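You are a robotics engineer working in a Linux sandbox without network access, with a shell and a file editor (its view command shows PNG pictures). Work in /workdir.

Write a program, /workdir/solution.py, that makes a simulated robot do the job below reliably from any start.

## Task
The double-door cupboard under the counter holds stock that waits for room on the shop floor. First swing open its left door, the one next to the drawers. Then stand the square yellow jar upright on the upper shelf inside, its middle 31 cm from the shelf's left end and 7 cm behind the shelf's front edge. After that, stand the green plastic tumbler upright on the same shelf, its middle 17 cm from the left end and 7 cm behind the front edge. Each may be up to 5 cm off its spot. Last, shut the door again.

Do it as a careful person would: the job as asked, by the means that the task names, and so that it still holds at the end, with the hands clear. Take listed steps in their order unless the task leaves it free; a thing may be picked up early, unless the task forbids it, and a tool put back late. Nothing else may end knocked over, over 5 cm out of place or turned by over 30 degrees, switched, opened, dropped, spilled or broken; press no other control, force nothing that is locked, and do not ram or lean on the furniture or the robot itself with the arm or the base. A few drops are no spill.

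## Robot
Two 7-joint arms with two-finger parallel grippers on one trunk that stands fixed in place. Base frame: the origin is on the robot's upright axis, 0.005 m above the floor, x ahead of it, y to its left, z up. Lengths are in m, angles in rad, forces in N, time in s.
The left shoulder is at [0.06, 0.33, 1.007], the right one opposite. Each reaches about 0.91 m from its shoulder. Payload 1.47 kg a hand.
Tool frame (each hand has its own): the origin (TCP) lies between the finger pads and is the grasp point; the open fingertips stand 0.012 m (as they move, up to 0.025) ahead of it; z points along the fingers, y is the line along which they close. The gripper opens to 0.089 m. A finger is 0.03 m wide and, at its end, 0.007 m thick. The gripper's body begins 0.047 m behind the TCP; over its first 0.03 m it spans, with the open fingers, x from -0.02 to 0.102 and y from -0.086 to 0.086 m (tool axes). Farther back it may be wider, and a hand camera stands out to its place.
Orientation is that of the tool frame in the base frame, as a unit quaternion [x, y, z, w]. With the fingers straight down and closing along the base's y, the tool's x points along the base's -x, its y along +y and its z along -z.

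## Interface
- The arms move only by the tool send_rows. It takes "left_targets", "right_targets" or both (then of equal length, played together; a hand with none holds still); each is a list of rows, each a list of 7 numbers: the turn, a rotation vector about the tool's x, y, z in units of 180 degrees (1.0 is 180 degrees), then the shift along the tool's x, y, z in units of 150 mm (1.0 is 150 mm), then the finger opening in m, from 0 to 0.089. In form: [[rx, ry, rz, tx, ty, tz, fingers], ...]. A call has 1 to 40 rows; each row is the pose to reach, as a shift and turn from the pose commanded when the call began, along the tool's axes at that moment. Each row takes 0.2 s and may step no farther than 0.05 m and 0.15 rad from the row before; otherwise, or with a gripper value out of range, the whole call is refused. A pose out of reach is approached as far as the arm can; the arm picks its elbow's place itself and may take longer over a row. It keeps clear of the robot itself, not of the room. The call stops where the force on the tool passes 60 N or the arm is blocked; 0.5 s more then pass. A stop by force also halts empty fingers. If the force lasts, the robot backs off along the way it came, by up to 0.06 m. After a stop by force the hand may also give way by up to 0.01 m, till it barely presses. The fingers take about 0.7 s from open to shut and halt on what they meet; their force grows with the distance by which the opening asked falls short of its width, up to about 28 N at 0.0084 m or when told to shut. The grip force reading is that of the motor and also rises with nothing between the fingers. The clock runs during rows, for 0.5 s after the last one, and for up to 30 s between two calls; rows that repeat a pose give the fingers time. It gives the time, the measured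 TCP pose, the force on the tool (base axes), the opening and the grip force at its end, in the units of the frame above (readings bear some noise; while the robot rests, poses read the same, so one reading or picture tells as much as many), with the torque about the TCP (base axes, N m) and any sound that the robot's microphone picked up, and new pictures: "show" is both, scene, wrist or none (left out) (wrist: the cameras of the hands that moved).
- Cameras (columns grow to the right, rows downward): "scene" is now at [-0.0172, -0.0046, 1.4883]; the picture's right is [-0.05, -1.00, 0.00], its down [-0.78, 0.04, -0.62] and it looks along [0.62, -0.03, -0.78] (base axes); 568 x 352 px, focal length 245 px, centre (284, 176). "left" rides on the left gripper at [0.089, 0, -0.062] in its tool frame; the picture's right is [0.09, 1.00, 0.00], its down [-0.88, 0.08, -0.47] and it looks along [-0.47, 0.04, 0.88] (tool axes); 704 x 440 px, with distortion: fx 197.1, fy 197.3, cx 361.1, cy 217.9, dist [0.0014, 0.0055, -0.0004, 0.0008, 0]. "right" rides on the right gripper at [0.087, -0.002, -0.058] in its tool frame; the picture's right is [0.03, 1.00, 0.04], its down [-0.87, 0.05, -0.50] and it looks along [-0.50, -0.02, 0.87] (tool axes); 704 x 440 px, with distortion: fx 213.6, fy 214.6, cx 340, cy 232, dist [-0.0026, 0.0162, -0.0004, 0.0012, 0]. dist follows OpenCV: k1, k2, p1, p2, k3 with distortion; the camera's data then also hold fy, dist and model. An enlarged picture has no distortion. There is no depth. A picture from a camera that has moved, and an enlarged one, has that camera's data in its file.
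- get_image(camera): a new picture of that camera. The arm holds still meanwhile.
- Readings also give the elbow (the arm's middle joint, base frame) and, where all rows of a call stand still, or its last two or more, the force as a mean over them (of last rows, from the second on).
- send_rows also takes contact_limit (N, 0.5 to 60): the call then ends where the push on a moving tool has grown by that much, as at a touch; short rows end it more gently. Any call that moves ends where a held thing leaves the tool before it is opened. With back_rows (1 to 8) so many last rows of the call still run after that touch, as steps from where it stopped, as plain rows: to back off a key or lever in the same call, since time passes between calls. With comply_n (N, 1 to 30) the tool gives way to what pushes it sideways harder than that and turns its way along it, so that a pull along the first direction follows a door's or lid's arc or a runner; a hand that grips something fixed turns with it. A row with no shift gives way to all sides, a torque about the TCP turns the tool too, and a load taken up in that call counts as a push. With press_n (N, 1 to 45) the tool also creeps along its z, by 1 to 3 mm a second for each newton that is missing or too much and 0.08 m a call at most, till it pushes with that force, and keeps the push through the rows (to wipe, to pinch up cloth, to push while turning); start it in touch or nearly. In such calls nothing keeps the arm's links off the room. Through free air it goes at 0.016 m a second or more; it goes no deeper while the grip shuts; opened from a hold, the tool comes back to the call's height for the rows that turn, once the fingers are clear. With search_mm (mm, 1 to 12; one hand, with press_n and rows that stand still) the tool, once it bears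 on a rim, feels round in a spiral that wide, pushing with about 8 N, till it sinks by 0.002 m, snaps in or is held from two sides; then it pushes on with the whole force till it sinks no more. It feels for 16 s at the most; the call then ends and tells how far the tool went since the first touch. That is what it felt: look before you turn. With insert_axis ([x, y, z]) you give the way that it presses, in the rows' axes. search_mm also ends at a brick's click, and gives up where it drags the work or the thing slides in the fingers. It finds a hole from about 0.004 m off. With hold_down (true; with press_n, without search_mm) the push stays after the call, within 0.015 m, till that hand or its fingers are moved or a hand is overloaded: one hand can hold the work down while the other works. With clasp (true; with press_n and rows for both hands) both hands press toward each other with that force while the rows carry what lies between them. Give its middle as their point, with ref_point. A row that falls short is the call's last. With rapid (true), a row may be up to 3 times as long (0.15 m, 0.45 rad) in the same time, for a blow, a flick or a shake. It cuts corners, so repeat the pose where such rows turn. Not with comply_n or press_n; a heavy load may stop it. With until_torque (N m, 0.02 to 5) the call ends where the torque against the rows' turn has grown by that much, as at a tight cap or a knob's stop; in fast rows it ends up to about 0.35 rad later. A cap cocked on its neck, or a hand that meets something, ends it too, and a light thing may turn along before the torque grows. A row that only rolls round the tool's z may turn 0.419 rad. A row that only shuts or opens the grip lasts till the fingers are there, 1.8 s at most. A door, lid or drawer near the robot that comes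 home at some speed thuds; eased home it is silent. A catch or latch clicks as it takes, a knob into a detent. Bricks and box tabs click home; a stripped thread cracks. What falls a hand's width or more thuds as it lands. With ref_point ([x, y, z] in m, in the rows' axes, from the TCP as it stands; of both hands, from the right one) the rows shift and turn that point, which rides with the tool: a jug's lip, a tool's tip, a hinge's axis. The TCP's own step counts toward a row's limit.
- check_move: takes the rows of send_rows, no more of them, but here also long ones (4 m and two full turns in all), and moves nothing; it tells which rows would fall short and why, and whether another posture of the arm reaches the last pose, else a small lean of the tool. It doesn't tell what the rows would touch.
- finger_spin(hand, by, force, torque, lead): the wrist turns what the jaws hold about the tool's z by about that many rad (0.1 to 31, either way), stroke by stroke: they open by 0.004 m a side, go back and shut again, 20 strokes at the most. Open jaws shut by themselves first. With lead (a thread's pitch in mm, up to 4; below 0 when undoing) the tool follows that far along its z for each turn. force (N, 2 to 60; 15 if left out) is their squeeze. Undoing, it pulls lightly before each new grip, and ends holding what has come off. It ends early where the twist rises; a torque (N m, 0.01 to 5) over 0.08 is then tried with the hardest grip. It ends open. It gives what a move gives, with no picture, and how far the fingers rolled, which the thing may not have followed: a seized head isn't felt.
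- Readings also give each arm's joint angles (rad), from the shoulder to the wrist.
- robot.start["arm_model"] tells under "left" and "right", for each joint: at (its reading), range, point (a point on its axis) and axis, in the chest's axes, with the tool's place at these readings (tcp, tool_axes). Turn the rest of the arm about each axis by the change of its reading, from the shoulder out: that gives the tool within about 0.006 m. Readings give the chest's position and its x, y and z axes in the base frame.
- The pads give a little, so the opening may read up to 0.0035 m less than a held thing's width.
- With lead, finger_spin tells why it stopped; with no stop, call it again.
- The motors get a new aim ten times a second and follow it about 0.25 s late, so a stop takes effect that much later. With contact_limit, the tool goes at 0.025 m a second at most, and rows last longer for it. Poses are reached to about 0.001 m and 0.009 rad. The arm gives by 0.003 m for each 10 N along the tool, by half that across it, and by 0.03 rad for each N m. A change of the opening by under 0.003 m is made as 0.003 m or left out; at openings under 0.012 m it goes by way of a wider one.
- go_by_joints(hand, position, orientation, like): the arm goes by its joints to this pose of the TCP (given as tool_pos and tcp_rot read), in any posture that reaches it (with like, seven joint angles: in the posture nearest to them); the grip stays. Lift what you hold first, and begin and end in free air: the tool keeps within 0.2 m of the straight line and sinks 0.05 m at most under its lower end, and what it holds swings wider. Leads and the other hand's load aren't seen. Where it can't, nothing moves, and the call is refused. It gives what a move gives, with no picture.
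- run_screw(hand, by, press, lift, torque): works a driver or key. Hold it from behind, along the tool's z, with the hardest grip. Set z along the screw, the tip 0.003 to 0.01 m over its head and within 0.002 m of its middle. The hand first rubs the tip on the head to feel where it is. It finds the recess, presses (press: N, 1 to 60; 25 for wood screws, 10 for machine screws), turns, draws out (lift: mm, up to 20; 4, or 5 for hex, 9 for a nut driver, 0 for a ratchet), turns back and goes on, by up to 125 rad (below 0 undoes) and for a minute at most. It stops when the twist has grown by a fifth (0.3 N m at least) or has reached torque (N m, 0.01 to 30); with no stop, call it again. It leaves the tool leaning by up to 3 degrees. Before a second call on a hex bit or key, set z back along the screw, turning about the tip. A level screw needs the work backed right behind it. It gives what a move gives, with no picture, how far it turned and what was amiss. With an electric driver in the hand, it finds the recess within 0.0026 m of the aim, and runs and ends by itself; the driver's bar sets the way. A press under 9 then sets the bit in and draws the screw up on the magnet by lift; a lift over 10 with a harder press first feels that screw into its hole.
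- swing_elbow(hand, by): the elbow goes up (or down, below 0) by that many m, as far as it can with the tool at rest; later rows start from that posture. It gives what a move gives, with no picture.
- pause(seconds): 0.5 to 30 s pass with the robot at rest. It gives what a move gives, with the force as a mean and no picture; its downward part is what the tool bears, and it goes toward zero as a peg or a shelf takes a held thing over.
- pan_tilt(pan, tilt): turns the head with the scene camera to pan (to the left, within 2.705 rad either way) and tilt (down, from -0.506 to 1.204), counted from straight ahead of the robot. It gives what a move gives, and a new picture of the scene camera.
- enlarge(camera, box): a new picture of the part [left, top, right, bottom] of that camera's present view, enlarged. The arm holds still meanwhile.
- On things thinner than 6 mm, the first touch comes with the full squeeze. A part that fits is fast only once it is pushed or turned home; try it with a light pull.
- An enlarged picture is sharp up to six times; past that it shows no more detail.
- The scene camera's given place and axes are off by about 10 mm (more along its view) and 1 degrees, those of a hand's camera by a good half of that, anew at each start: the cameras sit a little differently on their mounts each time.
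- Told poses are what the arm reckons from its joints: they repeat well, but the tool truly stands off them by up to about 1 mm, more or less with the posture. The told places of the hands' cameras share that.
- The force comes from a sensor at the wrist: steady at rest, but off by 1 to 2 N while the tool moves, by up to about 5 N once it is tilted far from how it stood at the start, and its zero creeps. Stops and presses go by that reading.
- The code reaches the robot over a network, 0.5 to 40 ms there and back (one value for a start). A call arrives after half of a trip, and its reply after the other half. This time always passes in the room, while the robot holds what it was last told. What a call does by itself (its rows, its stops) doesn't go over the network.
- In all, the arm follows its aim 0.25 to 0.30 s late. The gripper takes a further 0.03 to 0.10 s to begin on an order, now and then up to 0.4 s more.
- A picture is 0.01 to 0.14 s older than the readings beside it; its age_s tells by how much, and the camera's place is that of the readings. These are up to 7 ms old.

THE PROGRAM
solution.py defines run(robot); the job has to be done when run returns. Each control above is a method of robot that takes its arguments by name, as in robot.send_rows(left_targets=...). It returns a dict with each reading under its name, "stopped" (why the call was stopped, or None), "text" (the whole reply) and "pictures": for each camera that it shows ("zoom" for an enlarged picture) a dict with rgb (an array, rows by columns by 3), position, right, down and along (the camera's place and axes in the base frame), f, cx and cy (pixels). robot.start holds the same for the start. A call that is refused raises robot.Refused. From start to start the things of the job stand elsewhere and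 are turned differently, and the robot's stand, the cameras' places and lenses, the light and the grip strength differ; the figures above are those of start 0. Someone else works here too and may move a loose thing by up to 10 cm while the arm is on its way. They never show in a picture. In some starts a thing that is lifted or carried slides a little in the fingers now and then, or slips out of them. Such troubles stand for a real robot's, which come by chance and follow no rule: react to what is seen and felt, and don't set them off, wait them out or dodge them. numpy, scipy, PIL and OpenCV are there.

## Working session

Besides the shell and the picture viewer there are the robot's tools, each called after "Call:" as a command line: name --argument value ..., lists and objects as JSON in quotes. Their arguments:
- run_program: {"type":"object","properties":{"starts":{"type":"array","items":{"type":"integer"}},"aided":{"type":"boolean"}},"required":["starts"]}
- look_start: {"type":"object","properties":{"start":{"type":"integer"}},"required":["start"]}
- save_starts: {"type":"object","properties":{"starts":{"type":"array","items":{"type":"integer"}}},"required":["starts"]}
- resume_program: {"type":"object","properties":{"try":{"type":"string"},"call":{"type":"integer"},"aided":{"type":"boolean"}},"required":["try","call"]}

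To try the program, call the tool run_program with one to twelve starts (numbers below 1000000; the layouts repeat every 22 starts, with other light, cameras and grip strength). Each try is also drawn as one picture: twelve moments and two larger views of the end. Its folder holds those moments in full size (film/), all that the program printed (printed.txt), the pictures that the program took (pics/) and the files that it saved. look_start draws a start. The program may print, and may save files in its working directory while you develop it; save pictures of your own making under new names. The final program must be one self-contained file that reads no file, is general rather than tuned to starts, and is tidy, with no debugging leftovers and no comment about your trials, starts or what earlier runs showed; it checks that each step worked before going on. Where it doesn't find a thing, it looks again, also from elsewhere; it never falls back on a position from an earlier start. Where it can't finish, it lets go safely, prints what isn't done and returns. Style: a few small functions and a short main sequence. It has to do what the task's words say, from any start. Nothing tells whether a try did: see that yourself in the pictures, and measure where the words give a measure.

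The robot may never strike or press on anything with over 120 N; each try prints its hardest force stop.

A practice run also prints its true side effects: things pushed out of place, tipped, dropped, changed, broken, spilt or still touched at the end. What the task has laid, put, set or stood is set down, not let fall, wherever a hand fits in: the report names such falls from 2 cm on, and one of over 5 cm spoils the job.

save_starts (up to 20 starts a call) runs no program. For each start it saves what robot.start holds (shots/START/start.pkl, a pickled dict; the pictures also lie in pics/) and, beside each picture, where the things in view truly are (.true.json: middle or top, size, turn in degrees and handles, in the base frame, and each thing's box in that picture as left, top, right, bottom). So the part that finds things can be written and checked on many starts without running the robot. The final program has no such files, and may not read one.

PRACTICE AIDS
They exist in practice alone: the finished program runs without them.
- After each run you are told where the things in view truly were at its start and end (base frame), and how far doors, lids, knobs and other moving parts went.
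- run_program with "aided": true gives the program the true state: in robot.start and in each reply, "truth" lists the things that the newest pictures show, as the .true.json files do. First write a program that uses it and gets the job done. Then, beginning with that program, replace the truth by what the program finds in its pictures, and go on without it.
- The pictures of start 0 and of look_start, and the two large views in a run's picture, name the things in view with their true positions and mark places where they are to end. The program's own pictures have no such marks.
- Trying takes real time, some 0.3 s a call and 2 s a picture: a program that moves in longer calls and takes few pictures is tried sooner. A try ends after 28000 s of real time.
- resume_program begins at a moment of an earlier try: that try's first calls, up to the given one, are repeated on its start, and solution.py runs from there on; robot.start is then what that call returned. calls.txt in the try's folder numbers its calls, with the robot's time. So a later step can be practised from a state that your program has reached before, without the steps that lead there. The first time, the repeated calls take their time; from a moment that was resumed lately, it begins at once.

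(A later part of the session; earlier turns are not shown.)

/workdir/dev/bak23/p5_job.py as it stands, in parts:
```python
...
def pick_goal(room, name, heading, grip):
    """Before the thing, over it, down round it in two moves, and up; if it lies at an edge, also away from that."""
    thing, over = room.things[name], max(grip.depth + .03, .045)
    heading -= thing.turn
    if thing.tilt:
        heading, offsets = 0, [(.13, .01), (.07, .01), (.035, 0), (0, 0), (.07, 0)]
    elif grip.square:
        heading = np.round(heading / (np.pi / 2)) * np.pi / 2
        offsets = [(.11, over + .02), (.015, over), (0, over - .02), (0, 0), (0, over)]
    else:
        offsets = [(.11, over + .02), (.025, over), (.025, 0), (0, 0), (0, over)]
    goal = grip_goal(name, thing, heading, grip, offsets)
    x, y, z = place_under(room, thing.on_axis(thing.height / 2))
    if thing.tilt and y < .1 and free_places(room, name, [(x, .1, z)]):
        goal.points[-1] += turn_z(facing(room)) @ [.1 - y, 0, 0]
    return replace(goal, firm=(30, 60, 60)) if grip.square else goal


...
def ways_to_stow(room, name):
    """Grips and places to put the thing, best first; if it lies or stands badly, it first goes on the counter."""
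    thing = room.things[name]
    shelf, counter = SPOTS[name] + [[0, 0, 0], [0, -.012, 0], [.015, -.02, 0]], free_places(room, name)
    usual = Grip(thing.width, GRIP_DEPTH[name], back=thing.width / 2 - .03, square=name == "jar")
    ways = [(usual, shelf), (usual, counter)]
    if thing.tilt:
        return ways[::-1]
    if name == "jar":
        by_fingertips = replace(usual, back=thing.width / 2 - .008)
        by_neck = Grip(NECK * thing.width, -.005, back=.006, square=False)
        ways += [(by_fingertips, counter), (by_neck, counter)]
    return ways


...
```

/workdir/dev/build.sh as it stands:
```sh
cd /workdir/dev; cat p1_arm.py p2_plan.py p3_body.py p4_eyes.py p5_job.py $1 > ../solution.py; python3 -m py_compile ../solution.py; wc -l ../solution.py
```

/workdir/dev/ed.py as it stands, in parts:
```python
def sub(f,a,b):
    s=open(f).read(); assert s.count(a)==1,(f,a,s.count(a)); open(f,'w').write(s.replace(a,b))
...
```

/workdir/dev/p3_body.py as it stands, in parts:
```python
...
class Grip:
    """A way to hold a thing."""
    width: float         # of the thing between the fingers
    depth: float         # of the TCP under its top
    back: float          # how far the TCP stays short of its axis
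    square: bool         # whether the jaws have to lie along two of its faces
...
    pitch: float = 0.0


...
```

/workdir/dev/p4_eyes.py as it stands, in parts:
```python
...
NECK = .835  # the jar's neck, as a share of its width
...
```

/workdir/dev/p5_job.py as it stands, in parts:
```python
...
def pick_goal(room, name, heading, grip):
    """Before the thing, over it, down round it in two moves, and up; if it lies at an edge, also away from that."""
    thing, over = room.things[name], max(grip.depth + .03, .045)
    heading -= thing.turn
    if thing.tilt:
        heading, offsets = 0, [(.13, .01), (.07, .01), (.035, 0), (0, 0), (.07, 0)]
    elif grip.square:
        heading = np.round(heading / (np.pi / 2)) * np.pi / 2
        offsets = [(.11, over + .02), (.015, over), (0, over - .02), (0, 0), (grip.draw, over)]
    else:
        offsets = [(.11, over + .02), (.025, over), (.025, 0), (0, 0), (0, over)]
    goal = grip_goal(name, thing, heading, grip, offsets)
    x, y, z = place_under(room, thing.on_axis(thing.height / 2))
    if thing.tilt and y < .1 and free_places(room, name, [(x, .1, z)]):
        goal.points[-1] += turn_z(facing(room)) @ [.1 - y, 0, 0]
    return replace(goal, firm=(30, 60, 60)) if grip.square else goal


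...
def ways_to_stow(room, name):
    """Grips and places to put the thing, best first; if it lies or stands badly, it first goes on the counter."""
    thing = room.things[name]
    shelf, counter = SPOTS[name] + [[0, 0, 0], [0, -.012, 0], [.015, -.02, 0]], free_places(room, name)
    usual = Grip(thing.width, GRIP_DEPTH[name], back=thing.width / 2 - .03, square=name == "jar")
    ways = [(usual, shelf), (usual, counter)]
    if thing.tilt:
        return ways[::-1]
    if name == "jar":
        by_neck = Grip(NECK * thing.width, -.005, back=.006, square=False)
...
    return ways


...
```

```bash
cd /workdir/dev && cat p4_eyes.py
```

```text
# ---------------------------------------------------------------- seeing

CAMERAS = ("scene", "right", "left")
MOUNT_SPREAD = np.repeat([[.012, .02], [.007, .01], [.007, .01]], 3, axis=1)
COUNTER_HEIGHT, COUNTER_EDGE, DOOR_TOP, DOOR_BOTTOM = .9, -.0205, -.03, -.751
# Straight edges of the shut cupboard: (kind, one end, other end).
CUPBOARD_EDGES = {
    "counter front": ("step", (-.55, COUNTER_EDGE, -.002), (.88, COUNTER_EDGE, -.002)),
    "counter underside": ("step", (-.55, COUNTER_EDGE, -.028), (.88, COUNTER_EDGE, -.028)),
    "counter end": ("step", (.91, 0, 0), (.91, .2, 0)),
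    "lower edge": ("step", (.02, 0, DOOR_BOTTOM), (.88, 0, DOOR_BOTTOM)),
    "left edge": ("step", (-.61, 0, -.08), (-.61, 0, -.72)),
    "right edge": ("step", (.8975, 0, -.08), (.8975, 0, -.72)),
    "hinge crack": ("crack", (-.004, 0, -.08), (-.004, 0, -.72)),
    "middle crack": ("crack", (.448, 0, -.08), (.448, 0, -.72)),
}
# Where things may stand: the counter top and the front of the shelf.
SURFACES = [((-.3, 0, 0), (.9, .5, 0)), ((.05, .04, -.38), (.45, .35, -.38))]
PAD_HALF_WIDTH, PAD_TIP = .015, .011
# The strength of each kind of edge, from the log colours before, on and after it.
EDGE_KINDS = {
    "step": lambda before, on, after: np.linalg.norm(after - before, axis=-1),
    "crack": lambda before, on, after: (np.minimum(before, after) - on).sum(-1),
    "finger": lambda before, on, after: (np.exp(after) - np.exp(before)).mean(-1) / 100,
    "jar": lambda before, on, after: 2 * (np.exp(after @ [-.5, -.5, 1]) - np.exp(before @ [-.5, -.5, 1])),
    "tumbler": lambda before, on, after: (np.exp(after) - np.exp(before)) @ [.6, -.2, .6] / 60,
}


def grid(*ranges):
    return np.stack(np.meshgrid(*ranges, indexing="ij"), -1)


def pieces(a, b, count):
    """A line cut into short pieces: their beginnings and their ends."""
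    points = np.linspace(a, b, count + 1)
    return np.array([points[:-1], points[1:]])


class View:
    """One picture, its camera, and the part of it that the robot's own arms cover."""

    def __init__(self, camera, picture, body, mounts):
        self.camera, self.mounts, self.index = camera, mounts, CAMERAS.index(camera)
        self.position = np.array(picture["position"])
        self.axes = np.array([picture[key] for key in ("right", "down", "along")])
        self.focus = np.array([picture["f"], picture.get("fy", picture["f"])])
        self.centre = np.array([picture["cx"], picture["cy"]]) - .5
        self.lens = np.array(picture.get("dist", np.zeros(5)), float)
        self.rgb = cv2.GaussianBlur(np.float32(picture["rgb"]), (0, 0), .7)
        self.shade = np.log(self.rgb + 12)
        if camera in HANDS:
            self.tool, self.opening = body.pose(camera), body.opening(camera)
        self.free = self.uncovered(body)

    def project(self, points, mounts=None):
        mount = (self.mounts if mounts is None else mounts)[self.index]
        local = ((points - self.position) @ self.axes.T - mount[:3]) @ cv2.Rodrigues(mount[3:])[0]
        x, y = (np.clip(local[..., k] / np.maximum(local[..., 2], 1e-4), -9, 9) for k in (0, 1))
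        k1, k2, p1, p2, k3 = self.lens
        r2 = np.minimum(x * x + y * y, 1.2 * ((self.centre / self.focus) ** 2).sum())
        gain = 1 + r2 * (k1 + r2 * (k2 + r2 * k3)) + 2 * (p1 * y + p2 * x)
        return np.stack([x * gain + p2 * r2, y * gain + p1 * r2], -1) * self.focus + self.centre

    def shows(self, points):
        return sample(self.free, self.project(points)) > .99

    def uncovered(self, body):
        shapes = [grid(*np.linspace(*TRUNK["plate"], 8).T)] if self.camera == "scene" else []
        ball = unit(grid(*[[-1, -.4, .4, 1]] * 3))
        for hand in HANDS:
            if hand != self.camera:
                shapes += [centre + (radius + .012) * ball for centre, radius in zip(*body.balls(hand))]
                continue
            (tcp, axes), half = self.tool, self.opening / 2
            finger = grid([-.016, .016], [half - .001, half + .012], [-.035, .026 - .013 * (self.opening / OPEN) ** 2])
            linkage = grid([-.02, .02], [half - .005, .09], [-.07, -.032])
            palm = grid([-.021, .021], [0, .04], [-.1, -.046])
            shapes += [tcp + part * [1, side, 1] @ axes.T for part in (finger, linkage, palm) for side in (1, -1)]
        free = np.ones(self.rgb.shape[:2], np.float32)
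        for shape in shapes:
            ahead = shape[(shape - self.position) @ self.axes[2] > .01]
            if len(ahead) > 2:
                cv2.fillConvexPoly(free, cv2.convexHull(np.int32(self.project(ahead).round())), 0)
        return free


def sample(image, pixels):
    """An image's values at any array of pixels; zero outside it."""
    if image.ndim == 3:
        return np.stack([sample(image[..., k], pixels) for k in range(image.shape[2])], -1)
    return map_coordinates(image, [pixels[..., 1], pixels[..., 0]], order=1)


def match_edge(view, kind, ends, reach):
    """Search across short pieces of an expected edge; returns where it is, its normals, and how sure that is."""
    middle, along = ends.mean(0), unit(ends[1] - ends[0] + 1e-9)
    normal = along[:, ::-1] * [1, -1]
    offsets = np.arange(-reach - 2, reach + 2.01, .25)
    pixels = middle[:, None] + offsets[:, None] * normal[:, None]
    profile = np.mean([sample(view.shade, pixels + k * along[:, None]) for k in (-3, -1.5, 0, 1.5, 3)], 0)
    span = 8 if kind == "crack" else 4
    response = EDGE_KINDS[kind](*(np.roll(profile, k, axis=1)[:, 8:-8] for k in (span, 0, -span)))
    peaks = response * (response >= maximum_filter1d(response, 5))
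    best = (peaks * np.exp(-.5 * (offsets[8:-8] / reach) ** 2)).argmax(1)
    sure = np.clip(response[np.arange(len(best)), best] / .1 - .3, 0, 1)
    free = np.ones_like(view.free) if kind == "finger" else view.free
    return middle + offsets[8 + best, None] * normal, normal, sure * (sample(free, pixels).min(1) > .5)


def fit_edges(edges, guess, expected, spread, reaches):
    """Adjust parameters until the edges that they draw lie on edges in the pictures.

    edges(parameters) lists (view, kind, draw), where draw(parameters) gives the pixels of an edge's pieces.
    Returns the parameters and, for each edge, how many of its pieces were matched.
    """
    def misses(values):
        return [((draw(values).mean(0) - found) * normal).sum(1) for draw, found, normal, _ in matches]

    def errors(values):
        tamed = [sure * miss / (1 + (miss / (.2 * reach)) ** 2) ** .35
                 for (*_, sure), miss in zip(matches, misses(values))]
        return np.concatenate(tamed + [2 * (values - expected) / spread])

    for reach in reaches:
        matches = [(draw, *match_edge(view, kind, draw(guess), reach)) for view, kind, draw in edges(guess)]
        guess = least_squares(errors, guess, x_scale=spread, max_nfev=12).x
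    return guess, [sure @ (np.abs(miss) < 1.5) for (*_, sure), miss in zip(matches, misses(guess))]


def finger_edges(view):
    """The lower edges and the tips of a hand's own pads, drawn for any mount of its camera."""
    (tcp, axes), edges = view.tool, []
    for side in (1, -1):
        y = side * view.opening / 2
        ends = np.hstack([pieces((-PAD_HALF_WIDTH, y, -.025), (-PAD_HALF_WIDTH, y, PAD_TIP - .003), 12),
                          pieces((.003 - PAD_HALF_WIDTH, y, PAD_TIP), (PAD_HALF_WIDTH - .003, y, PAD_TIP), 12)])
        edges.append(tcp + ends[::side] @ axes.T)
    return view, "finger", lambda values: view.project(np.hstack(edges), values[-18:].reshape(3, 6))


def cupboard_edge(view, name):
    """One edge of the cupboard, drawn for any place and turn of it and any mounts of the cameras."""
    kind, a, b = CUPBOARD_EDGES[name]
    ends = pieces(a, b, int(np.linalg.norm(np.subtract(a, b)) / .03))
    return view, kind, lambda values: view.project(Frame(values[:3], values[3]).to_base(ends), values[4:].reshape(3, 6))


def line_strengths(views, kind, lines):
    """How much of an edge the pictures show along each of many parallel lines, 4 mm apart."""
    total = 0
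    for view in views:
        pixels = view.project(lines)
        shade, seen = sample(view.shade, pixels), sample(view.free, pixels) > .99
        response = EDGE_KINDS[kind](shade[:-4], shade[2:-2], shade[4:]) * seen[:-4] * seen[4:]
        total = total + maximum_filter1d(maximum_filter1d(np.clip(response - .04, 0, .15), 3, axis=0).sum(1), 11)
    return np.pad(gaussian_filter(total, 2), 2, mode="edge")


def search_cupboard(views):
    """A first guess at the cupboard: its front from the level edges, then its hinge from the upright ones."""
    turns, depths, along = np.radians(np.arange(-170, -10)), np.arange(.3, 1.2, .004), np.arange(-1.2, 1.6, .004)

    def level(turn, y, z):
        lines = grid(along[::15], depths + y, [COUNTER_HEIGHT + z])[:, :, 0].swapaxes(0, 1)
        return line_strengths(views, "step", lines @ turn_z(turn).T)

    def upright(kind, x):
        return line_strengths(views, kind, front.to_base(grid(along + x, [0], np.linspace(-.08, -.72, 25))[:, 0]))

    fronts = np.array([level(turn, COUNTER_EDGE, 0) + level(turn, 0, DOOR_BOTTOM) for turn in turns])
    i, j = np.unravel_index(np.argmax(fronts - median_filter(fronts, (1, 61))), fronts.shape)
    front = Frame(turn_z(turns[i]) @ [0, depths[j], COUNTER_HEIGHT], turns[i])
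    hinges = sum(upright(kind, a[0]) for kind, a, b in CUPBOARD_EDGES.values() if a[2] != b[2])
    drawer_pulls, plain_door = upright("step", -.31), maximum_filter1d(upright("step", .17), 45)
    return Frame(front.to_base([along[np.argmax(hinges + drawer_pulls - 2 * plain_door)], 0, 0]), front.turn)


NECK = .835  # the jar's neck, as a share of its width
# Each thing as convex parts made of rings: (share of its height, share of its width, roundness).
SHAPES = {"jar": [[(0, .9, .25), (.04, 1, .25), (.78, 1, .25), (.83, .94, .35)],
                  [(.85, .79, 1), (.95, NECK, 1), (.985, NECK, 1), (1, .79, 1)]],
          "tumbler": [[(0, .68, 1), (.3, .88, 1), (.6, .96, 1), (1, 1, 1)]]}
USUAL_SIZE = {"jar": (.08, .118), "tumbler": (.078, .11)}
# A thing on its side: its tilt, and the height of its foot's middle as a share of its width.
LYING = {"jar": (np.pi / 2, .5), "tumbler": (1.52, .4)}
TINTS = {"jar": lambda r, g, b: g - b - 4 * np.maximum(g - r, 0),
         "tumbler": lambda r, g, b: 2 * (g - np.maximum(r, b))}


def surface(part, thing, count=48):
    """Points on the rings of one part of a thing."""
    around = turn_z((np.arange(count) + .5) * 2 * np.pi / count)[:, :, 0]
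    rings = [thing.width / 2 * width * (roundness * around + (1 - roundness) * np.sign(around))
             + thing.height * height * UP for height, width, roundness in part]
    return np.vstack(rings) @ thing.axes.T + thing.foot


def likeness(views, name, model, places):
    """How well the pictures show the thing's colour and a rough outline of it at each of the places, from 0 to 1."""
    shape = np.vstack([surface(part, model, 12) for part in SHAPES[name]])
    around = turn_z(np.arange(20) * np.pi / 10)[:, :2, 0]
    coloured, outlined, shown = 0, 0, 4
    for view in views:
        pixels = view.project(places[..., None, :] + shape)
        outline = np.take_along_axis(pixels, (pixels @ around.T).argmax(-2)[..., None], -2)
        middle = pixels.mean(-2, keepdims=True)
        rings = middle + np.multiply.outer([.2, .5, .8, 1.25], outline - middle)
        shade, seen = sample(view.shade, rings), (sample(view.free, rings) > .99).all(0)
        if seen.any():
            shade -= np.median(shade[3, seen] - shade[3, seen].mean(-1, keepdims=True), axis=0)
        coloured += (np.clip(TINTS[name](*np.moveaxis(shade[:3], -1, 0)) * 2 - .2, 0, 1).mean(0) * seen).sum(-1)
        outlined += (np.clip(EDGE_KINDS[name](shade[2], None, shade[3]) * 2, 0, 1) * seen).sum(-1)
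        shown += seen.sum(-1)
    return gaussian_filter(np.sqrt(coloured / shown) * outlined / shown, .7)


def likely_places(views, room, name, models):
    """The models moved to those few places on the counter and the shelf where they best suit the pictures."""
    found = []
    for low, high in SURFACES:
        places = room.cupboard.to_base(grid(*map(np.arange, low, np.add(high, .001), [.008] * 3))[:, :, 0])
        for model in models:
            scores = likeness(views, name, model, places)
            peaks = (scores == maximum_filter(scores, 9)) & (scores > .3)
            found += zip(scores[peaks], [replace(model, foot=model.foot + place) for place in places[peaks]])
    return [thing for _, thing in sorted(found, key=lambda pair: -pair[0])[:5]]


def outline_edges(view, name, guess, tilt):
    """The pieces of a thing's outline in one picture, drawn for any place, size and turn."""
    def corners(values):
        return view.project(np.vstack([surface(part, Thing(values[:3], *values[3:], tilt)) for part in SHAPES[name]]))

    pixels, blends = np.float32(corners(guess)), []
    parts = np.split(np.arange(len(pixels)), len(SHAPES[name]))
    hulls = [part[cv2.convexHull(pixels[part], returnPoints=False)[:, 0]] for part in parts]
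    for hull in hulls:
        loop = np.r_[hull, hull[0]]
        lengths = np.r_[0, np.cumsum(np.linalg.norm(np.diff(pixels[loop], axis=0), axis=1) + .001)]
        stops = interp1d(lengths / lengths[-1], np.eye(len(pixels))[loop], axis=0)(np.linspace(0, 1, 61))
        blends += [(a, b) for a, b in zip(stops, stops[1:]) if all(
            other is hull or cv2.pointPolygonTest(pixels[other], tuple((a + b) / 2 @ pixels), False) < 0
            for other in hulls)]
    blends = np.swapaxes(blends, 0, 1)
    return view, name, lambda values: blends @ corners(values)


def fit_thing(views, name, thing, size_spread):
    """Fit a thing's outline to the pictures; returns it with the share of its outline that was matched."""
    def edges(values):
        return [outline_edges(view, name, values, thing.tilt) for view in views]

    reach = max(view.focus[0] * .015 / np.linalg.norm(thing.on_axis(thing.height) - view.position) for view in views)
    reaches, spread = np.geomspace(max(reach, 6), 3, 4), np.array([.1, .1, .001, size_spread, 1.3 * size_spread, 3])
    fits = []
    for turn in thing.turn + np.radians([0, 18, -18, 36, -36] if name == "jar" and not thing.tilt else [0]):
        guess = np.r_[thing.foot, thing.width, thing.height, turn]
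        fits.append(fit_edges(edges, guess, guess, spread, reaches))
    values, matched = max(fits, key=lambda fit: sum(fit[1]))
    shown = sum(sample(view.free, draw(values).mean(0)).sum() for view, _, draw in edges(values))
    return Thing(values[:3], *values[3:], thing.tilt), sum(matched) / max(shown, 40)


def far_rim(name, thing, tcp, axes):
    """Points just inside that quarter of a thing's rim which is farthest from the hand, in the tool frame."""
    ring = (surface([(1, .8 * SHAPES[name][-1][-1][1], 1)], thing) - tcp) @ axes
    return ring[np.argsort(-ring[:, 2])[:len(ring) // 4]]


def bare_share(view, name, points):
    """The share of some points of the tool frame where a picture is bright but lacks the thing's colour."""
    tcp, axes = view.tool
    pixels = view.project(tcp + points @ axes.T)
    shade = sample(view.shade, pixels[sample(view.free, pixels) > .99])
    return ((TINTS[name](*shade.T) < .25) & (shade.min(1) > np.log(60))).sum() / max(len(shade), 1)


def fit_cupboard(views, cupboard):
    """Fit the cupboard and the cameras' mounts together; returns both, or None if its main edges don't show.

    It begins from several heights, since the counter slab's lower edge can pass for its upper one.
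    """
    def fit_from(height):
        guess = np.r_[cupboard.origin[:2], height, cupboard.turn, views[0].mounts.ravel()]
        expected = np.r_[guess[:4], np.zeros(18)]
        for height_spread, reaches in ((.0003, (12, 8, 5)), (.01, (4, 3))):
            spread = np.r_[.1, .1, height_spread, .1, MOUNT_SPREAD.ravel()]
            guess, counts = fit_edges(lambda _: edges, guess, expected, spread, reaches)
        return guess, counts

    fingers = [finger_edges(view) for view in views if view.camera in HANDS and view.opening > OPEN - .003]
    standoff = {"counter front": -1, "counter end": -1, "counter underside": .25}
    chosen = [(name, view) for name in CUPBOARD_EDGES for view in views
              if -cupboard.from_base(view.position)[1] > standoff.get(name, .1)]
    edges = [cupboard_edge(view, name) for name, view in chosen] + fingers
    fits = [fit_from(COUNTER_HEIGHT + off) for off in (-.01, 0, .01)]
    values, matched = max(fits, key=lambda fit: sum(fit[1]) - ((fit[0][2] - COUNTER_HEIGHT) / .003) ** 2)
    for needed in ("counter front", "hinge crack", "middle crack"):
        if sum(count for (name, _), count in zip(chosen, matched) if name == needed) < 12:
            return None
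    return Frame(values[:3], values[3]), values[4:].reshape(3, 6)


def edge_support(view, kind, ends):
    """How many of an edge's pieces lie on an edge in the picture, and how many are in view."""
    pixels = view.project(ends)
    found, _, sure = match_edge(view, kind, pixels, 2)
    return sure @ np.exp(-.4 * ((found - pixels.mean(0)) ** 2).sum(1)), view.shows(ends.mean(0)).sum()


def door_angle(view, cupboard, expected):
    """How far the door is open in a picture, or None if that doesn't show."""
    def support(angle):
        near = DOOR_THICKNESS * (cupboard.from_base(view.position, angle)[1] > 0)
        far = DOOR_THICKNESS - near
        ends = np.hstack([pieces((.06, near, DOOR_TOP), (DOOR_WIDTH, near, DOOR_TOP), 8),
                          pieces((.06, far, DOOR_TOP), (DOOR_WIDTH, far, DOOR_TOP), 8),
                          pieces((DOOR_WIDTH, far, DOOR_TOP), (DOOR_WIDTH, far, DOOR_BOTTOM), 20),
                          pieces((DOOR_WIDTH, near, DOOR_BOTTOM), (.06, near, DOOR_BOTTOM), 16)])
        return edge_support(view, "step", cupboard.to_base(ends, angle))[0]

    matched, shown = edge_support(view, "crack", cupboard.to_base(pieces(*CUPBOARD_EDGES["middle crack"][1:], 20)))
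    if matched > .5 * max(shown, 10):
        return 0.0
    angles = np.radians(np.arange(11, 115, .5))
    scores = np.array([support(angle) for angle in angles]) + 6 * (np.abs(angles - expected) < .06)
    return angles[scores.argmax()] if scores.max() > 22 else None


class Eyes:
    """Looks for things, and enters what it finds in the room."""

    def __init__(self, body):
        self.body, self.room = body, body.room
        self.mounts = np.zeros((3, 6))
        self.cupboard_views, self.sizes = [], {}

    def look(self, *cameras):
        return [View(camera, self.body.call("get_image", camera=camera)["pictures"][camera], self.body, self.mounts)
                for camera in cameras]

    def look_around(self, what, find, *cameras):
        """Call find on new pictures, with the arms and the head turned elsewhere each time, until it succeeds."""
        pan, tilt = self.body.reading["head pan, tilt"]
        found = find(self.look(*cameras))
        for swing, nod in [(-.5, -.1), (.5, -.1), (-.9, .1), (.9, .1)]:
            if not found:
                self.body.turn_aside(swing, pan + swing / 3, tilt + nod)
                found = find(self.look(*cameras))
                self.body.turn_aside(0, pan, tilt)
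        if not found:
            raise Trouble(f"the {what} is not to be seen")

    def find_cupboard(self):
        def find(views):
            fingers = [finger_edges(view) for view in views if view.camera in HANDS]
            self.mounts.flat = fit_edges(lambda _: fingers, np.zeros(18), 0, MOUNT_SPREAD.ravel(), (40, 20, 8, 3))[0]
            return self.refine_cupboard(views, search_cupboard(self.cupboard_views + views))
        self.look_around("cupboard", find, *CAMERAS)

    def refine_cupboard(self, views, guess):
        self.cupboard_views += views
        fit = fit_cupboard(self.cupboard_views, guess)
        if fit:
            self.room.cupboard, self.mounts[:] = fit
            self.sizes.clear()
            for thing in self.room.things.values():
                thing.foot = self.room.cupboard.to_base(guess.from_base(thing.foot))
        return bool(fit)

    def find_door(self):
        def find(views):
            angle = door_angle(views[0], self.room.cupboard, self.room.door)
            if angle is not None and (angle == 0 or abs(angle - self.room.door) > .06):
                self.room.door = angle
            return angle is not None
        self.look_around("door", find, "scene")
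        return self.room.door

    def find_things(self, names):
        def find(views):
            missing[:] = [name for name in missing if not self.locate(views, name)]
            return not missing
        missing = list(names)
        self.look_around(" or the ".join(names), find, *CAMERAS)

    def guesses(self, views, name):
        """Where the thing may be: first as last seen or standing elsewhere, then lying."""
        (width, height), (tilt, lift) = self.sizes.get(name, USUAL_SIZE[name]), LYING[name]
        known = [self.room.things[name]] if name in self.room.things else []
        yield known + likely_places(views, self.room, name, [Thing(0 * UP, width, height)])
        lying = [Thing(lift * width * UP, width, height, turn, tilt) for turn in np.radians(range(0, 360, 30))]
        yield likely_places(views, self.room, name, lying)

    def locate(self, views, name):
        """The thing in these pictures, or None; it takes a better match if it lies or is far from where it was."""
        best, needed, known = None, .55, self.room.things.get(name)
        for guesses in self.guesses(views, name):
            for guess in guesses:
                showing = [view for view in views if view.shows(surface(SHAPES[name][0], guess)).mean() > .2
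                           and not self.room.hides(view.position, guess.on_axis(guess.height / 2))]
                if showing:
                    thing, matched = fit_thing(showing, name, guess, .002 if name in self.sizes else .006)
                    matched -= .16 * (thing.tilt > 0) + .16 * (np.linalg.norm(thing.foot - (known or thing).foot) > .14)
                    if matched > needed:
                        best, needed = thing, matched
            if needed > .75:
                self.sizes[name] = best.width, best.height
                break
        if best:
            self.room.things[name] = best
        return best
```

```bash
cd /workdir/dev && cat t30.py dry.py p8_tip.py p8_grips.py p9_log.py meas.py; wc -l hard.txt; head hard.txt
```

```text
"""dry runs with one thing moved by 10 cm in 8 directions"""
from dry import *
import copy
S=np.array([[.06,-.33],[.06,.33]]); n_all=0
only=eval(open(sys.argv[2]).read()) if len(sys.argv)>2 else None
for s in eval(sys.argv[1]):
    for n in SPOTS:
        for k in range(8):
            if only and (s,n,k) not in only: continue
            b,e=make(s); b.room.door=widest_door(b.room); R=b.room
            if n=='tumbler': j=R.things['jar']; R.things['jar']=Thing(R.cupboard.to_base(SPOTS['jar']),j.width,j.height,facing(R))
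            th=R.things.pop(n); th.foot=th.foot+turn_z(k*np.pi/4)@[.095,0,0]; loc=R.cupboard.from_base(th.foot)
            g=R.gaps(th.foot+.06*UP,R.door); g.pop('counter'); near=min(g,key=g.get)
            if loc[1]<.015 or g[near]<.03: continue
            R.things[n]=th; n_all+=1; t=time.time()
            try: out=dstow(b,e,n); bad=False
            except Trouble as x: out='TROUBLE %s'%x; bad=True
            if bad or only: print((s,n,k),loc[:2].round(2),'d %.3f'%np.linalg.norm(S-th.foot[:2],axis=1).min(),near,'%.3f'%g[near],out[:90],'%.0fs'%(time.time()-t),flush=True)
print('cases',n_all)
"""kinematic dry run: perfect robot, perfect eyes"""
from lib import *
import lib
lib.bare_share=lambda *a: 0
class Fake:
    class Refused(Exception): pass
    def __init__(s,start):
        s.start=pickle.load(open(f'/workdir/shots/{start}/start.pkl','rb')); s.body=None; s.n=0; s.dist=0
    def setq(s,h,q):
        t,a,_=s.body.arms[h].forward(q); s.n+=1
        return {h+'_joint angles':np.array(q),h+'_tool_pos':t[0],h+'_tcp_rot':Rotation.from_matrix(a[0]).as_quat(),'stopped':None}
    def go_by_joints(s,hand,position,like,orientation): return s.setq(hand,np.array(like))
class DBody(Body):
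    width=0
    def trace(s,hand,path,*a,**k): s.reading.update(s.robot.setq(hand,path[-1]))
    def shift(s,*a,**k): return 'touch'
    def set_fingers(s,h,o): s.grip[h]=o; s.reading[h+'_opening']=o if o else s.near(h)
    def near(s,h):
        t=s.pose(h)[0]
        for th in s.room.things.values():
            if np.linalg.norm(th.on_axis(.1)-t)<.045: return s.width
        return .011 if np.linalg.norm(s.room.cupboard.to_base(HANDLE,s.room.door)-t)<.02 else 0
class DEyes:
    def __init__(s,b): s.room=b.room
    def look(s,*a): return [None]
    def refine_cupboard(s,*a): pass
    def find_door(s): return s.room.door
    def locate(s,v,n): return s.room.things.get(n)
def make(s):
    r=Fake(s); b=DBody(r,Room()); r.body=b; clear_hands(b,None); b.room.cupboard=trueframe(s); T=truth(s)
    for n in SPOTS:
        t=T[TN[n]]; b.room.things[n]=Thing(np.r_[t['centre'][:2],t['foot_top_z'][0]],t['size'][0],t['size'][2],np.radians(t['yaw']))
    return b,DEyes(b)
def dstow(b,e,n):
    out=''
    for _ in range(3):
        grip,pick,put=plan_transfer(b,n); b.width=grip.width; th=b.room.things[n]; out+=' N'*(grip.depth<0)+' %s%.2f(%.1f+%.1f)'%(pick.hand[0],pick.goal.pitch,pick.cost,put.cost)
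        try: pick_up(b,e,n,grip,pick); carry(b,e,put); set_down(b,put.hand); b.trace(put.hand,put.path[3:])
        except Trouble as x: raise Trouble(out+' '+str(x))
        p=b.room.cupboard.from_base(put.goal.points[2]); p[2]=0 if p[2]>0 else -.38
        y=b.pose(put.hand)[1][:,1]
        b.room.things[n]=Thing(b.room.cupboard.to_base(p),th.width,th.height,bearing(y)); b.travel(put.hand,REST)
        if on_spot(b.room,n): return out
    raise Trouble(out+' loops')
if __name__=='__main__':
  for s in eval(sys.argv[1]):
    b,e=make(s); t=time.time(); out='%d'%s
    try:
        open_door(b,e); out+=' door %d'%np.degrees(b.room.door); clear_hands(b,e)
        for n in SPOTS: out+=' '+n+dstow(b,e,n)
        shut_door(b,e)
    except Trouble as x: out+=' TROUBLE %s'%x
    print(out,'%.0fs'%(time.time()-t),b.robot.n,flush=True)


# ---- development only: lay each thing on its side once
_real_put, _tipped = carry, set()
def carry(body, eyes, plan):
    hand = plan.hand; load = body.loads[hand]; n = load.name; th = load.thing
    if n in _tipped: return _real_put(body, eyes, plan)
    _tipped.add(n); rng = np.random.default_rng(int(abs(th.foot[1])*1e5))
    for k in range(30):
        places = free_places(body.room, n); c = body.room.cupboard.to_base(np.add(places[rng.integers(len(places))], [0, .05, 0]))
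        new = Thing(c+(LYING[n][1]*th.width+.005)*UP, th.width, th.height, rng.uniform(-3.14, 3.14), LYING[n][0]); new.foot[:2] -= new.axes[:2, 2]*th.height/2
        body.room.things[n] = new; g = pick_goal(body.room, n, 0, load.grip); del body.room.things[n]
        p = body.planner(hand, False).follow(g)
        if p and p.cost < 1: break
    else: return _real_put(body, eyes, plan)
    body.travel(hand, p.path[4]); body.trace(hand, p.path[3:4], step=.004, slack=1); body.set_fingers(hand, OPEN); body.trace(hand, p.path[1::-1], step=.008)
    raise Trouble('DEV laid the %s down' % n)


# ---- development only: move the jar by its neck, then far away by the fingertips
_real_ways, _n = ways_to_stow, [0]
def ways_to_stow(room, name):
    ways = _real_ways(room, name)
    if len(ways) < 4: return ways
    _n[0] += 1
    if _n[0] == 1: return ways[3:] + ways
    P = grid(np.arange(.36, .51, .02), np.arange(.15, .39, .005), [0]).reshape(-1, 3); B = room.cupboard.to_base(P)
    d = np.hypot(B[:, 0] - .06, np.abs(B[:, 1]) - .33)
    far = [P[np.abs(d - k).argmin()] for k in (.925, .92, .915, .91, .9)]
    return [(ways[2][0], far)] + ways[2:] if _n[0] == 2 else ways


# ---- development logging
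import pickle as _pickle, time as _time, traceback as _tb
np.set_printoptions(precision=3, suppress=True, linewidth=200)
_plain_run = run
_log = open('log.txt', 'w')
def LOG(*a): print(*a, file=_log, flush=True)

class _Spy:
    def __init__(s, robot):
        s._r, s.start, s.Refused, s.n, s.last = robot, robot.start, robot.Refused, 0, robot.start
    def __getattr__(s, name):
        def call(**kw):
            try: r = getattr(s._r, name)(**kw)
            except s.Refused as x:
                print('REFUSED', name, x); LOG('REFUSED', name, kw, x); raise
            s.n += 1
            who = '/'.join(f.name for f in _tb.extract_stack()[-6:-1] if f.name not in ('run', '<module>', 'wrapped', '<lambda>', 'call', 'attempt'))
            if 't' in r: s.last = r
            if r.get('pictures'):
                _pickle.dump({**s.last, **r, 'who': who}, open('v%03d_%s.pkl' % (s.n, list(r['pictures'])[0]), 'wb'))
            h = kw.get('hand') or ('left' if 'left_targets' in kw else 'right' if 'right_targets' in kw else None)
            tr = ' '.join(('door %s' % t['now']) if 'left d' in t['name'] else '%s %s t%s' % (t['name'][0], t['centre'], t['tilt']) for t in r.get('truth', []) if t['name'] in ('square jar', 'plastic tumbler', 'left double base unit door'))
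            if h:
                extra = {k: v for k, v in r.items() if not k.startswith(('left', 'right', 'chest', 'head')) and k not in ('stopped', 'text', 't', 'truth', 'pictures')}
                dq = ' dq %.2f' % np.abs(np.array(kw['like'])-r[h+'_joint angles']).max() if 'like' in kw else ''
                LOG(s.n, r['t'], who, h[0], r[h+'_tool_pos'], 'q', np.round(r[h+'_joint angles'], 2).tolist(), 'F', r[h+'_contact_force'], 'o', r[h+'_opening'], r[h+'_finger_force'], dq, (r['stopped'] or '')[:75], extra or '', tr)
            else: LOG(s.n, who, name, kw, tr)
            return r
        return call

def _wrap(cls, name, fmt):
    f = getattr(cls, name)
    def wrapped(self, *a, **k):
        t = _time.time(); r = f(self, *a, **k); LOG('   ', name, fmt(self, a, r), '%.1fs' % (_time.time()-t)); return r
    setattr(cls, name, wrapped)
_wrap(Planner, 'follow', lambda s, a, r: (s.hand, a[0].touch, round(float(a[0].pitch), 2), None if a[0].door is None else int(np.degrees(a[0].door[-1])), r and round(float(r.cost), 2)))
_wrap(Planner, 'route', lambda s, a, r: (s.hand, r and len(r)))
_wrap(Eyes, 'locate', lambda s, a, r: (a[1], r and (r.foot, round(r.width, 4), round(r.height, 4), round(np.degrees(r.turn), 1))))
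_wrap(Eyes, 'refine_cupboard', lambda s, a, r: (r, s.room.cupboard, s.mounts.ravel().round(4).tolist()))
def _wrapf(name, fmt):
    f = globals()[name]
    def wrapped(*a, **k):
        r = f(*a, **k); LOG('   ', name, fmt(a, r)); return r
    globals()[name] = wrapped
_wrapf('fit_thing', lambda a, r: '%s %s q%.2f' % (a[1], r[0].foot, r[1]))
_wrapf('door_angle', lambda a, r: '%.1f -> %s' % (np.degrees(a[2]), r and round(float(np.degrees(r)), 1)))
_wrapf('bare_share', lambda a, r: '%s %.2f' % (a[1], r))
_wrapf('over_free_place', lambda a, r: str(r))
_print = print
def print(*a, **k):
    if 'file' in k: return _print(*a, **k)
    _print(' '.join(map(str, a))[:110] if a[0] == 'Trouble:' else ' '.join(map(str, a))); LOG('!!!', *a)

def run(robot):
    try: _plain_run(_Spy(robot))
    except Exception: print(_tb.format_exc()[-600:])
from lib import *
# end positions as told by the run's reply: start jar xyz tumbler xyz
for l in sys.stdin:
    a=l.split()
    if not a: continue
    s=int(a[0]); p=np.array(a[1:],float).reshape(2,3); T=trueframe(s); tt=truth(s%22)
    out='%d'%s
    for n,q in zip(SPOTS,p):
        d=T.from_base(q)-SHELF_CORNER
        out+='  %s: %.1f cm from left, %.1f behind, foot %+.0f mm, off %.1f cm'%(n,d[0]*100,d[1]*100,(d[2]-tt[TN[n]]['size'][2]/2)*1000,100*np.linalg.norm((T.from_base(q)-SPOTS[n])[:2]))
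    print(out)
0 hard.txt
[(2, 'jar', 1),(2, 'jar', 5),(2, 'jar', 6),(20, 'jar', 0),(20, 'jar', 1),(20, 'tumbler', 0),(20, 'tumbler', 1),(20, 'tumbler', 7),(3, 'jar', 7),(9, 'jar', 0),(21, 'jar', 0),(21, 'jar', 1),(21, 'jar', 7),]
```

```bash
cd /workdir/dev && cat ed.py && mkdir -p bak23 && cp p?_*.py bak23/ && python3 - <<'E'
from ed import *
sub('p3_body.py','''    square: bool         # whether the jaws have to lie along two of its faces
''','''    square: bool         # whether the jaws have to lie along two of its faces
    draw: float = 0.0    # how far it is drawn nearer while it is lifted
''')
sub('p5_job.py','''(0, over - .02), (0, 0), (0, over)]''','''(0, over - .02), (0, 0), (grip.draw, over)]''')
sub('p5_job.py','''        by_fingertips = replace(usual, back=thing.width / 2 - .008)
        by_neck = Grip(NECK * thing.width, -.005, back=.006, square=False)
        ways += [(by_fingertips, counter), (by_neck, counter)]
''','''        by_neck = Grip(NECK * thing.width, -.005, back=.006, square=False)
        by_fingertips = replace(usual, back=thing.width / 2 - .008, draw=.04)
        ways += [(by_neck, counter), (by_fingertips, counter)]
''')
E
sh build.sh && cat lib.py | head -20 && time python3 t30.py "range(22)" hard.txt
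```

```text
def sub(f,a,b):
    s=open(f).read(); assert s.count(a)==1,(f,a,s.count(a)); open(f,'w').write(s.replace(a,b))
def between(f,a,b,new):
    s=open(f).read(); i=s.index(a); j=s.index(b,i) if b else len(s); open(f,'w').write(s[:i]+new+s[j:])
1301 ../solution.py
import os,sys,glob,pickle,time,json
os.environ['OMP_NUM_THREADS']=os.environ['OPENBLAS_NUM_THREADS']='1'
from vis import truth,cupframe,save
for _f in ('p1_arm','p2_plan','p3_body','p4_eyes','p5_job'): exec(compile(open(f'/workdir/dev/{_f}.py').read(),f'/workdir/dev/{_f}.py','exec'))
np.set_printoptions(precision=3,suppress=True,linewidth=200)
ST=pickle.load(open('/workdir/shots/0/start.pkl','rb'))
class _R: start=ST
BODY=Body(_R,Room())
def mkview(f,mounts,cam=None):
    d=pickle.load(open(f,'rb')); BODY.reading=d; cam=cam or list(d['pictures'])[0]
    v=View(cam,d['pictures'][cam],BODY,mounts); v.d=d; v.f=f; return v
def trueframe(s):
    o,y=cupframe(truth(s%22)); return Frame(o,y-np.pi/2)
def startof(run): return int(run.rstrip('/').split('start')[-1])
def files(run): return sorted(glob.glob(run+'/v*.pkl'))
def drawedges(v,E,vals,sc=1,gain=1):
    im=cv2.resize(np.uint8(np.clip(v.rgb*gain,0,255)),None,fx=sc,fy=sc)
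    cv2.drawContours(im,cv2.findContours(np.uint8(cv2.resize(v.free,None,fx=sc,fy=sc)<.5),cv2.RETR_LIST,1)[0],-1,(0,0,255))
    for w,k,draw in E:
        if w is v:
(2, 'jar', 1) [0.33 0.38] d 0.772 back 0.065  N r0.45(0.1+0.4) r0.45(0.3+0.3) 18s
(2, 'jar', 5) [0.52 0.37] d 0.673 right door 0.060  N r0.45(0.5+0.7) r0.45(0.3+0.3) 17s
(2, 'jar', 6) [0.49 0.44] d 0.746 back row 0.030  N r0.45(0.4+0.4) r0.45(0.3+0.3) 18s
(3, 'jar', 7) [0.5  0.36] d 0.781 right door 0.060  N r0.45(0.3+0.3) r0.45(0.2+0.3) 18s
(9, 'jar', 0) [0.44 0.3 ] d 0.918 right door 0.060  r0.45(0.6+0.3) r0.45(0.1+0.5) 17s
(20, 'jar', 0) [0.51 0.28] d 0.876 right door 0.060  N l0.45(0.2+0.3) l0.45(0.1+0.3) 15s
(20, 'jar', 1) [0.44 0.26] d 0.834 tumbler 0.045  N l0.45(0.4+0.3) l0.45(0.1+0.3) 15s
(20, 'tumbler', 0) [0.37 0.39] d 0.953 back 0.061 TROUBLE neither hand reaches the tumbler 0s
(20, 'tumbler', 1) [0.3  0.37] d 0.922 jug 0.041 TROUBLE neither hand reaches the tumbler 1s
(20, 'tumbler', 7) [0.43 0.36] d 0.932 right door 0.062 TROUBLE neither hand reaches the tumbler 0s
(21, 'jar', 0) [0.45 0.34] d 0.943 right door 0.061 TROUBLE neither hand reaches the jar 2s
(21, 'jar', 1) [0.38 0.31] d 0.916 right door 0.091  l0.45(0.6+0.3) l0.45(0.1+0.5) 15s
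(21, 'jar', 7) [0.52 0.31] d 0.897 right door 0.060  N r0.30(0.5+0.4) l0.45(0.2+0.5) 16s
cases 13
real	2m37.429s
user	2m13.129s
sys	0m24.167s
```

```bash
cd /workdir/dev && sh build.sh "p8_tip.py p9_log.py"
```

```text
1376 ../solution.py
```

Call:
run_program --starts '[1,4,8,13,16]' --aided true

```text
start 1: the program ran to its end; ended at 387 s after 228 calls; force stops 0; side effects: none; picture: runs/028_start1/film.png
truly, at the start (base frame, m): left double base unit door middle [0.564, -0.063, 0.516], turned to 0.0 degrees (shut 0.0, open 108.0); square jar middle [0.673, -0.348, 0.964], turned -33.0 degrees; plastic tumbler middle [0.706, -0.002, 0.963], turned -82.0 degrees
truly, at the end (base frame, m): left double base unit door middle [0.564, -0.063, 0.516], turned to -0.0 degrees (shut 0.0, open 108.0); square jar middle [0.572, -0.205, 0.584], turned -40.0 degrees; plastic tumbler middle [0.66, -0.096, 0.583], turned -157.0 degrees; shop scale tare button middle [0.418, -0.683, 0.969], slid to -0.0 (shut 0.0, open 0.002)
truly, parts that move: left double base unit door turns from 0 (shut) to 108 (open) degrees: 0 at the start, 0 to 90.3 on the way, -0 at the end; shop scale tare button slides from 0 (shut) to 2 (open) mm: -0 at the start, -0 to -0 on the way, -0 at the end; right double base unit door turns from 0 (shut) to 108 (open) degrees: 0 at the start, 0 to 0 on the way, 0 at the end
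REFUSED go_by_joints it found no way there; nothing moved
Trouble: go_by_joints was refused: it found no way there; nothing moved
Trouble: stopped in row 7 (right hand): the held thing left the tool; the commanded pose is now the measured o
REFUSED go_by_joints it found no way there; nothing moved
Trouble: go_by_joints was refused: it found no way there; nothing moved

start 4: the program ran to its end; ended at 475 s after 308 calls; force stops 0; side effects: none; picture: runs/028_start4/film.png
truly, at the start (base frame, m): left double base unit door middle [0.617, -0.414, 0.517], turned to 0.0 degrees (shut 0.0, open 108.0); square jar middle [0.457, -0.806, 0.969], turned -152.0 degrees; top double base unit shelf top [0.648, -0.778, 0.527], turned -137.0 degrees; plastic tumbler middle [0.644, -0.548, 0.963], turned -31.0 degrees
truly, at the end (base frame, m): left double base unit door middle [0.617, -0.414, 0.517], turned to -0.0 degrees (shut 0.0, open 108.0); square jar middle [0.603, -0.557, 0.589], turned 131.0 degrees; top double base unit shelf top [0.648, -0.778, 0.527], turned -137.0 degrees; plastic tumbler middle [0.706, -0.464, 0.583], turned -72.0 degrees
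truly, parts that move: left double base unit door turns from 0 (shut) to 108 (open) degrees: 0 at the start, 0 to 91 on the way, -0 at the end; right double base unit door turns from 0 (shut) to 108 (open) degrees: 0 at the start, 0 to 0 on the way, 0 at the end; shop scale tare button slides from 0 (shut) to 2 (open) mm: -0 at the start, -0 to -0 on the way, -0 at the end
Trouble: DEV laid the jar down
REFUSED go_by_joints it found no way there; nothing moved
Trouble: go_by_joints was refused: it found no way there; nothing moved

start 8: the program ran to its end; ended at 433 s after 268 calls; force stops 0; side effects: none; picture: runs/028_start8/film.png
truly, at the start (base frame, m): left double base unit door middle [0.625, -0.239, 0.506], turned to 0.0 degrees (shut 0.0, open 108.0); square jar middle [0.655, -0.555, 0.951], turned -73.0 degrees; plastic tumbler middle [0.767, -0.202, 0.946], turned -100.0 degrees
truly, at the end (base frame, m): left double base unit door middle [0.625, -0.239, 0.506], turned to -0.0 degrees (shut 0.0, open 108.0); square jar middle [0.622, -0.382, 0.571], turned -42.0 degrees; top double base unit shelf top [0.686, -0.6, 0.515], turned -133.0 degrees; plastic tumbler middle [0.718, -0.279, 0.566], turned 154.0 degrees
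truly, parts that move: left double base unit door turns from 0 (shut) to 108 (open) degrees: 0 at the start, 0 to 89.9 on the way, -0 at the end; right double base unit door turns from 0 (shut) to 108 (open) degrees: 0 at the start, 0 to 0 on the way, 0 at the end; shop scale tare button slides from 0 (shut) to 2 (open) mm: -0 at the start, -0 to -0 on the way, -0 at the end
REFUSED go_by_joints it found no way there; nothing moved
Trouble: go_by_joints was refused: it found no way there; nothing moved
Trouble: DEV laid the tumbler down

start 13: the program ran to its end; ended at 399 s after 250 calls; force stops 0; side effects: none; picture: runs/028_start13/film.png
truly, at the start (base frame, m): left double base unit door middle [0.713, -0.15, 0.512], turned to 0.0 degrees (shut 0.0, open 108.0); square jar middle [0.536, -0.522, 0.964], turned -47.0 degrees; plastic tumbler middle [0.661, -0.296, 0.955], turned 27.0 degrees
truly, at the end (base frame, m): left double base unit door middle [0.713, -0.15, 0.512], turned to -0.0 degrees (shut 0.0, open 108.0); square jar middle [0.71, -0.293, 0.584], turned -124.0 degrees; top double base unit shelf top [0.769, -0.511, 0.522], turned -133.0 degrees; plastic tumbler middle [0.807, -0.191, 0.575], turned -69.0 degrees
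truly, parts that move: left double base unit door turns from 0 (shut) to 108 (open) degrees: 0 at the start, 0 to 90.2 on the way, -0 at the end; right double base unit door turns from 0 (shut) to 108 (open) degrees: 0 at the start, 0 to 0 on the way, 0 at the end; shop scale tare button slides from 0 (shut) to 2 (open) mm: -0 at the start, -0 to -0 on the way, -0 at the end
Trouble: the tumbler is no longer where it was
Trouble: DEV laid the tumbler down

start 16: the program ran to its end; ended at 428 s after 236 calls; force stops 0; side effects: green cup tipped; picture: runs/028_start16/film.png
truly, at the start (base frame, m): left double base unit door middle [0.659, -0.027, 0.502], turned to 0.0 degrees (shut 0.0, open 108.0); square jar middle [0.692, -0.341, 0.948], turned -51.0 degrees; plastic tumbler middle [0.681, -0.112, 0.95], turned 20.0 degrees
truly, at the end (base frame, m): left double base unit door middle [0.445, 0.206, 0.502], turned to 89.8 degrees (shut 0.0, open 108.0); square jar middle [0.747, -0.14, 0.568], turned -2.0 degrees; top double base unit shelf top [0.928, -0.275, 0.512], turned -95.0 degrees; plastic tumbler middle [0.888, 0.022, 0.925], turned -62.0 degrees
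truly, parts that move: left double base unit door turns from 0 (shut) to 108 (open) degrees: 0 at the start, 0 to 89.8 on the way, 89.8 at the end; right double base unit door turns from 0 (shut) to 108 (open) degrees: 0 at the start, 0 to 0 on the way, 0 at the end; shop scale tare button slides from 0 (shut) to 2 (open) mm: -0 at the start, -0 to -0 on the way, -0 at the end
REFUSED go_by_joints it found no way there; nothing moved
Trouble: go_by_joints was refused: it found no way there; nothing moved
Trouble: the jar has slipped
Trouble: the jar is no longer where it was
Trouble: DEV laid the tumbler down
Trouble: stopped in row 5 (right hand): the held thing left the tool; the commanded pose is now the measured o
Trouble: the tumbler has slipped
Trouble: stopped in row 3 (right hand): the held thing left the tool; the commanded pose is now the measured o
Trouble: neither hand reaches the tumbler
Trouble: neither hand reaches the tumbler
Trouble: neither hand reaches the tumbler
Trouble: neither hand reaches the tumbler
Trouble: neither hand reaches the tumbler
Trouble: neither hand reaches the tumbler
Not done: stand the tumbler on the shelf; make sure that the jar is still on its spot; shut the door
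```

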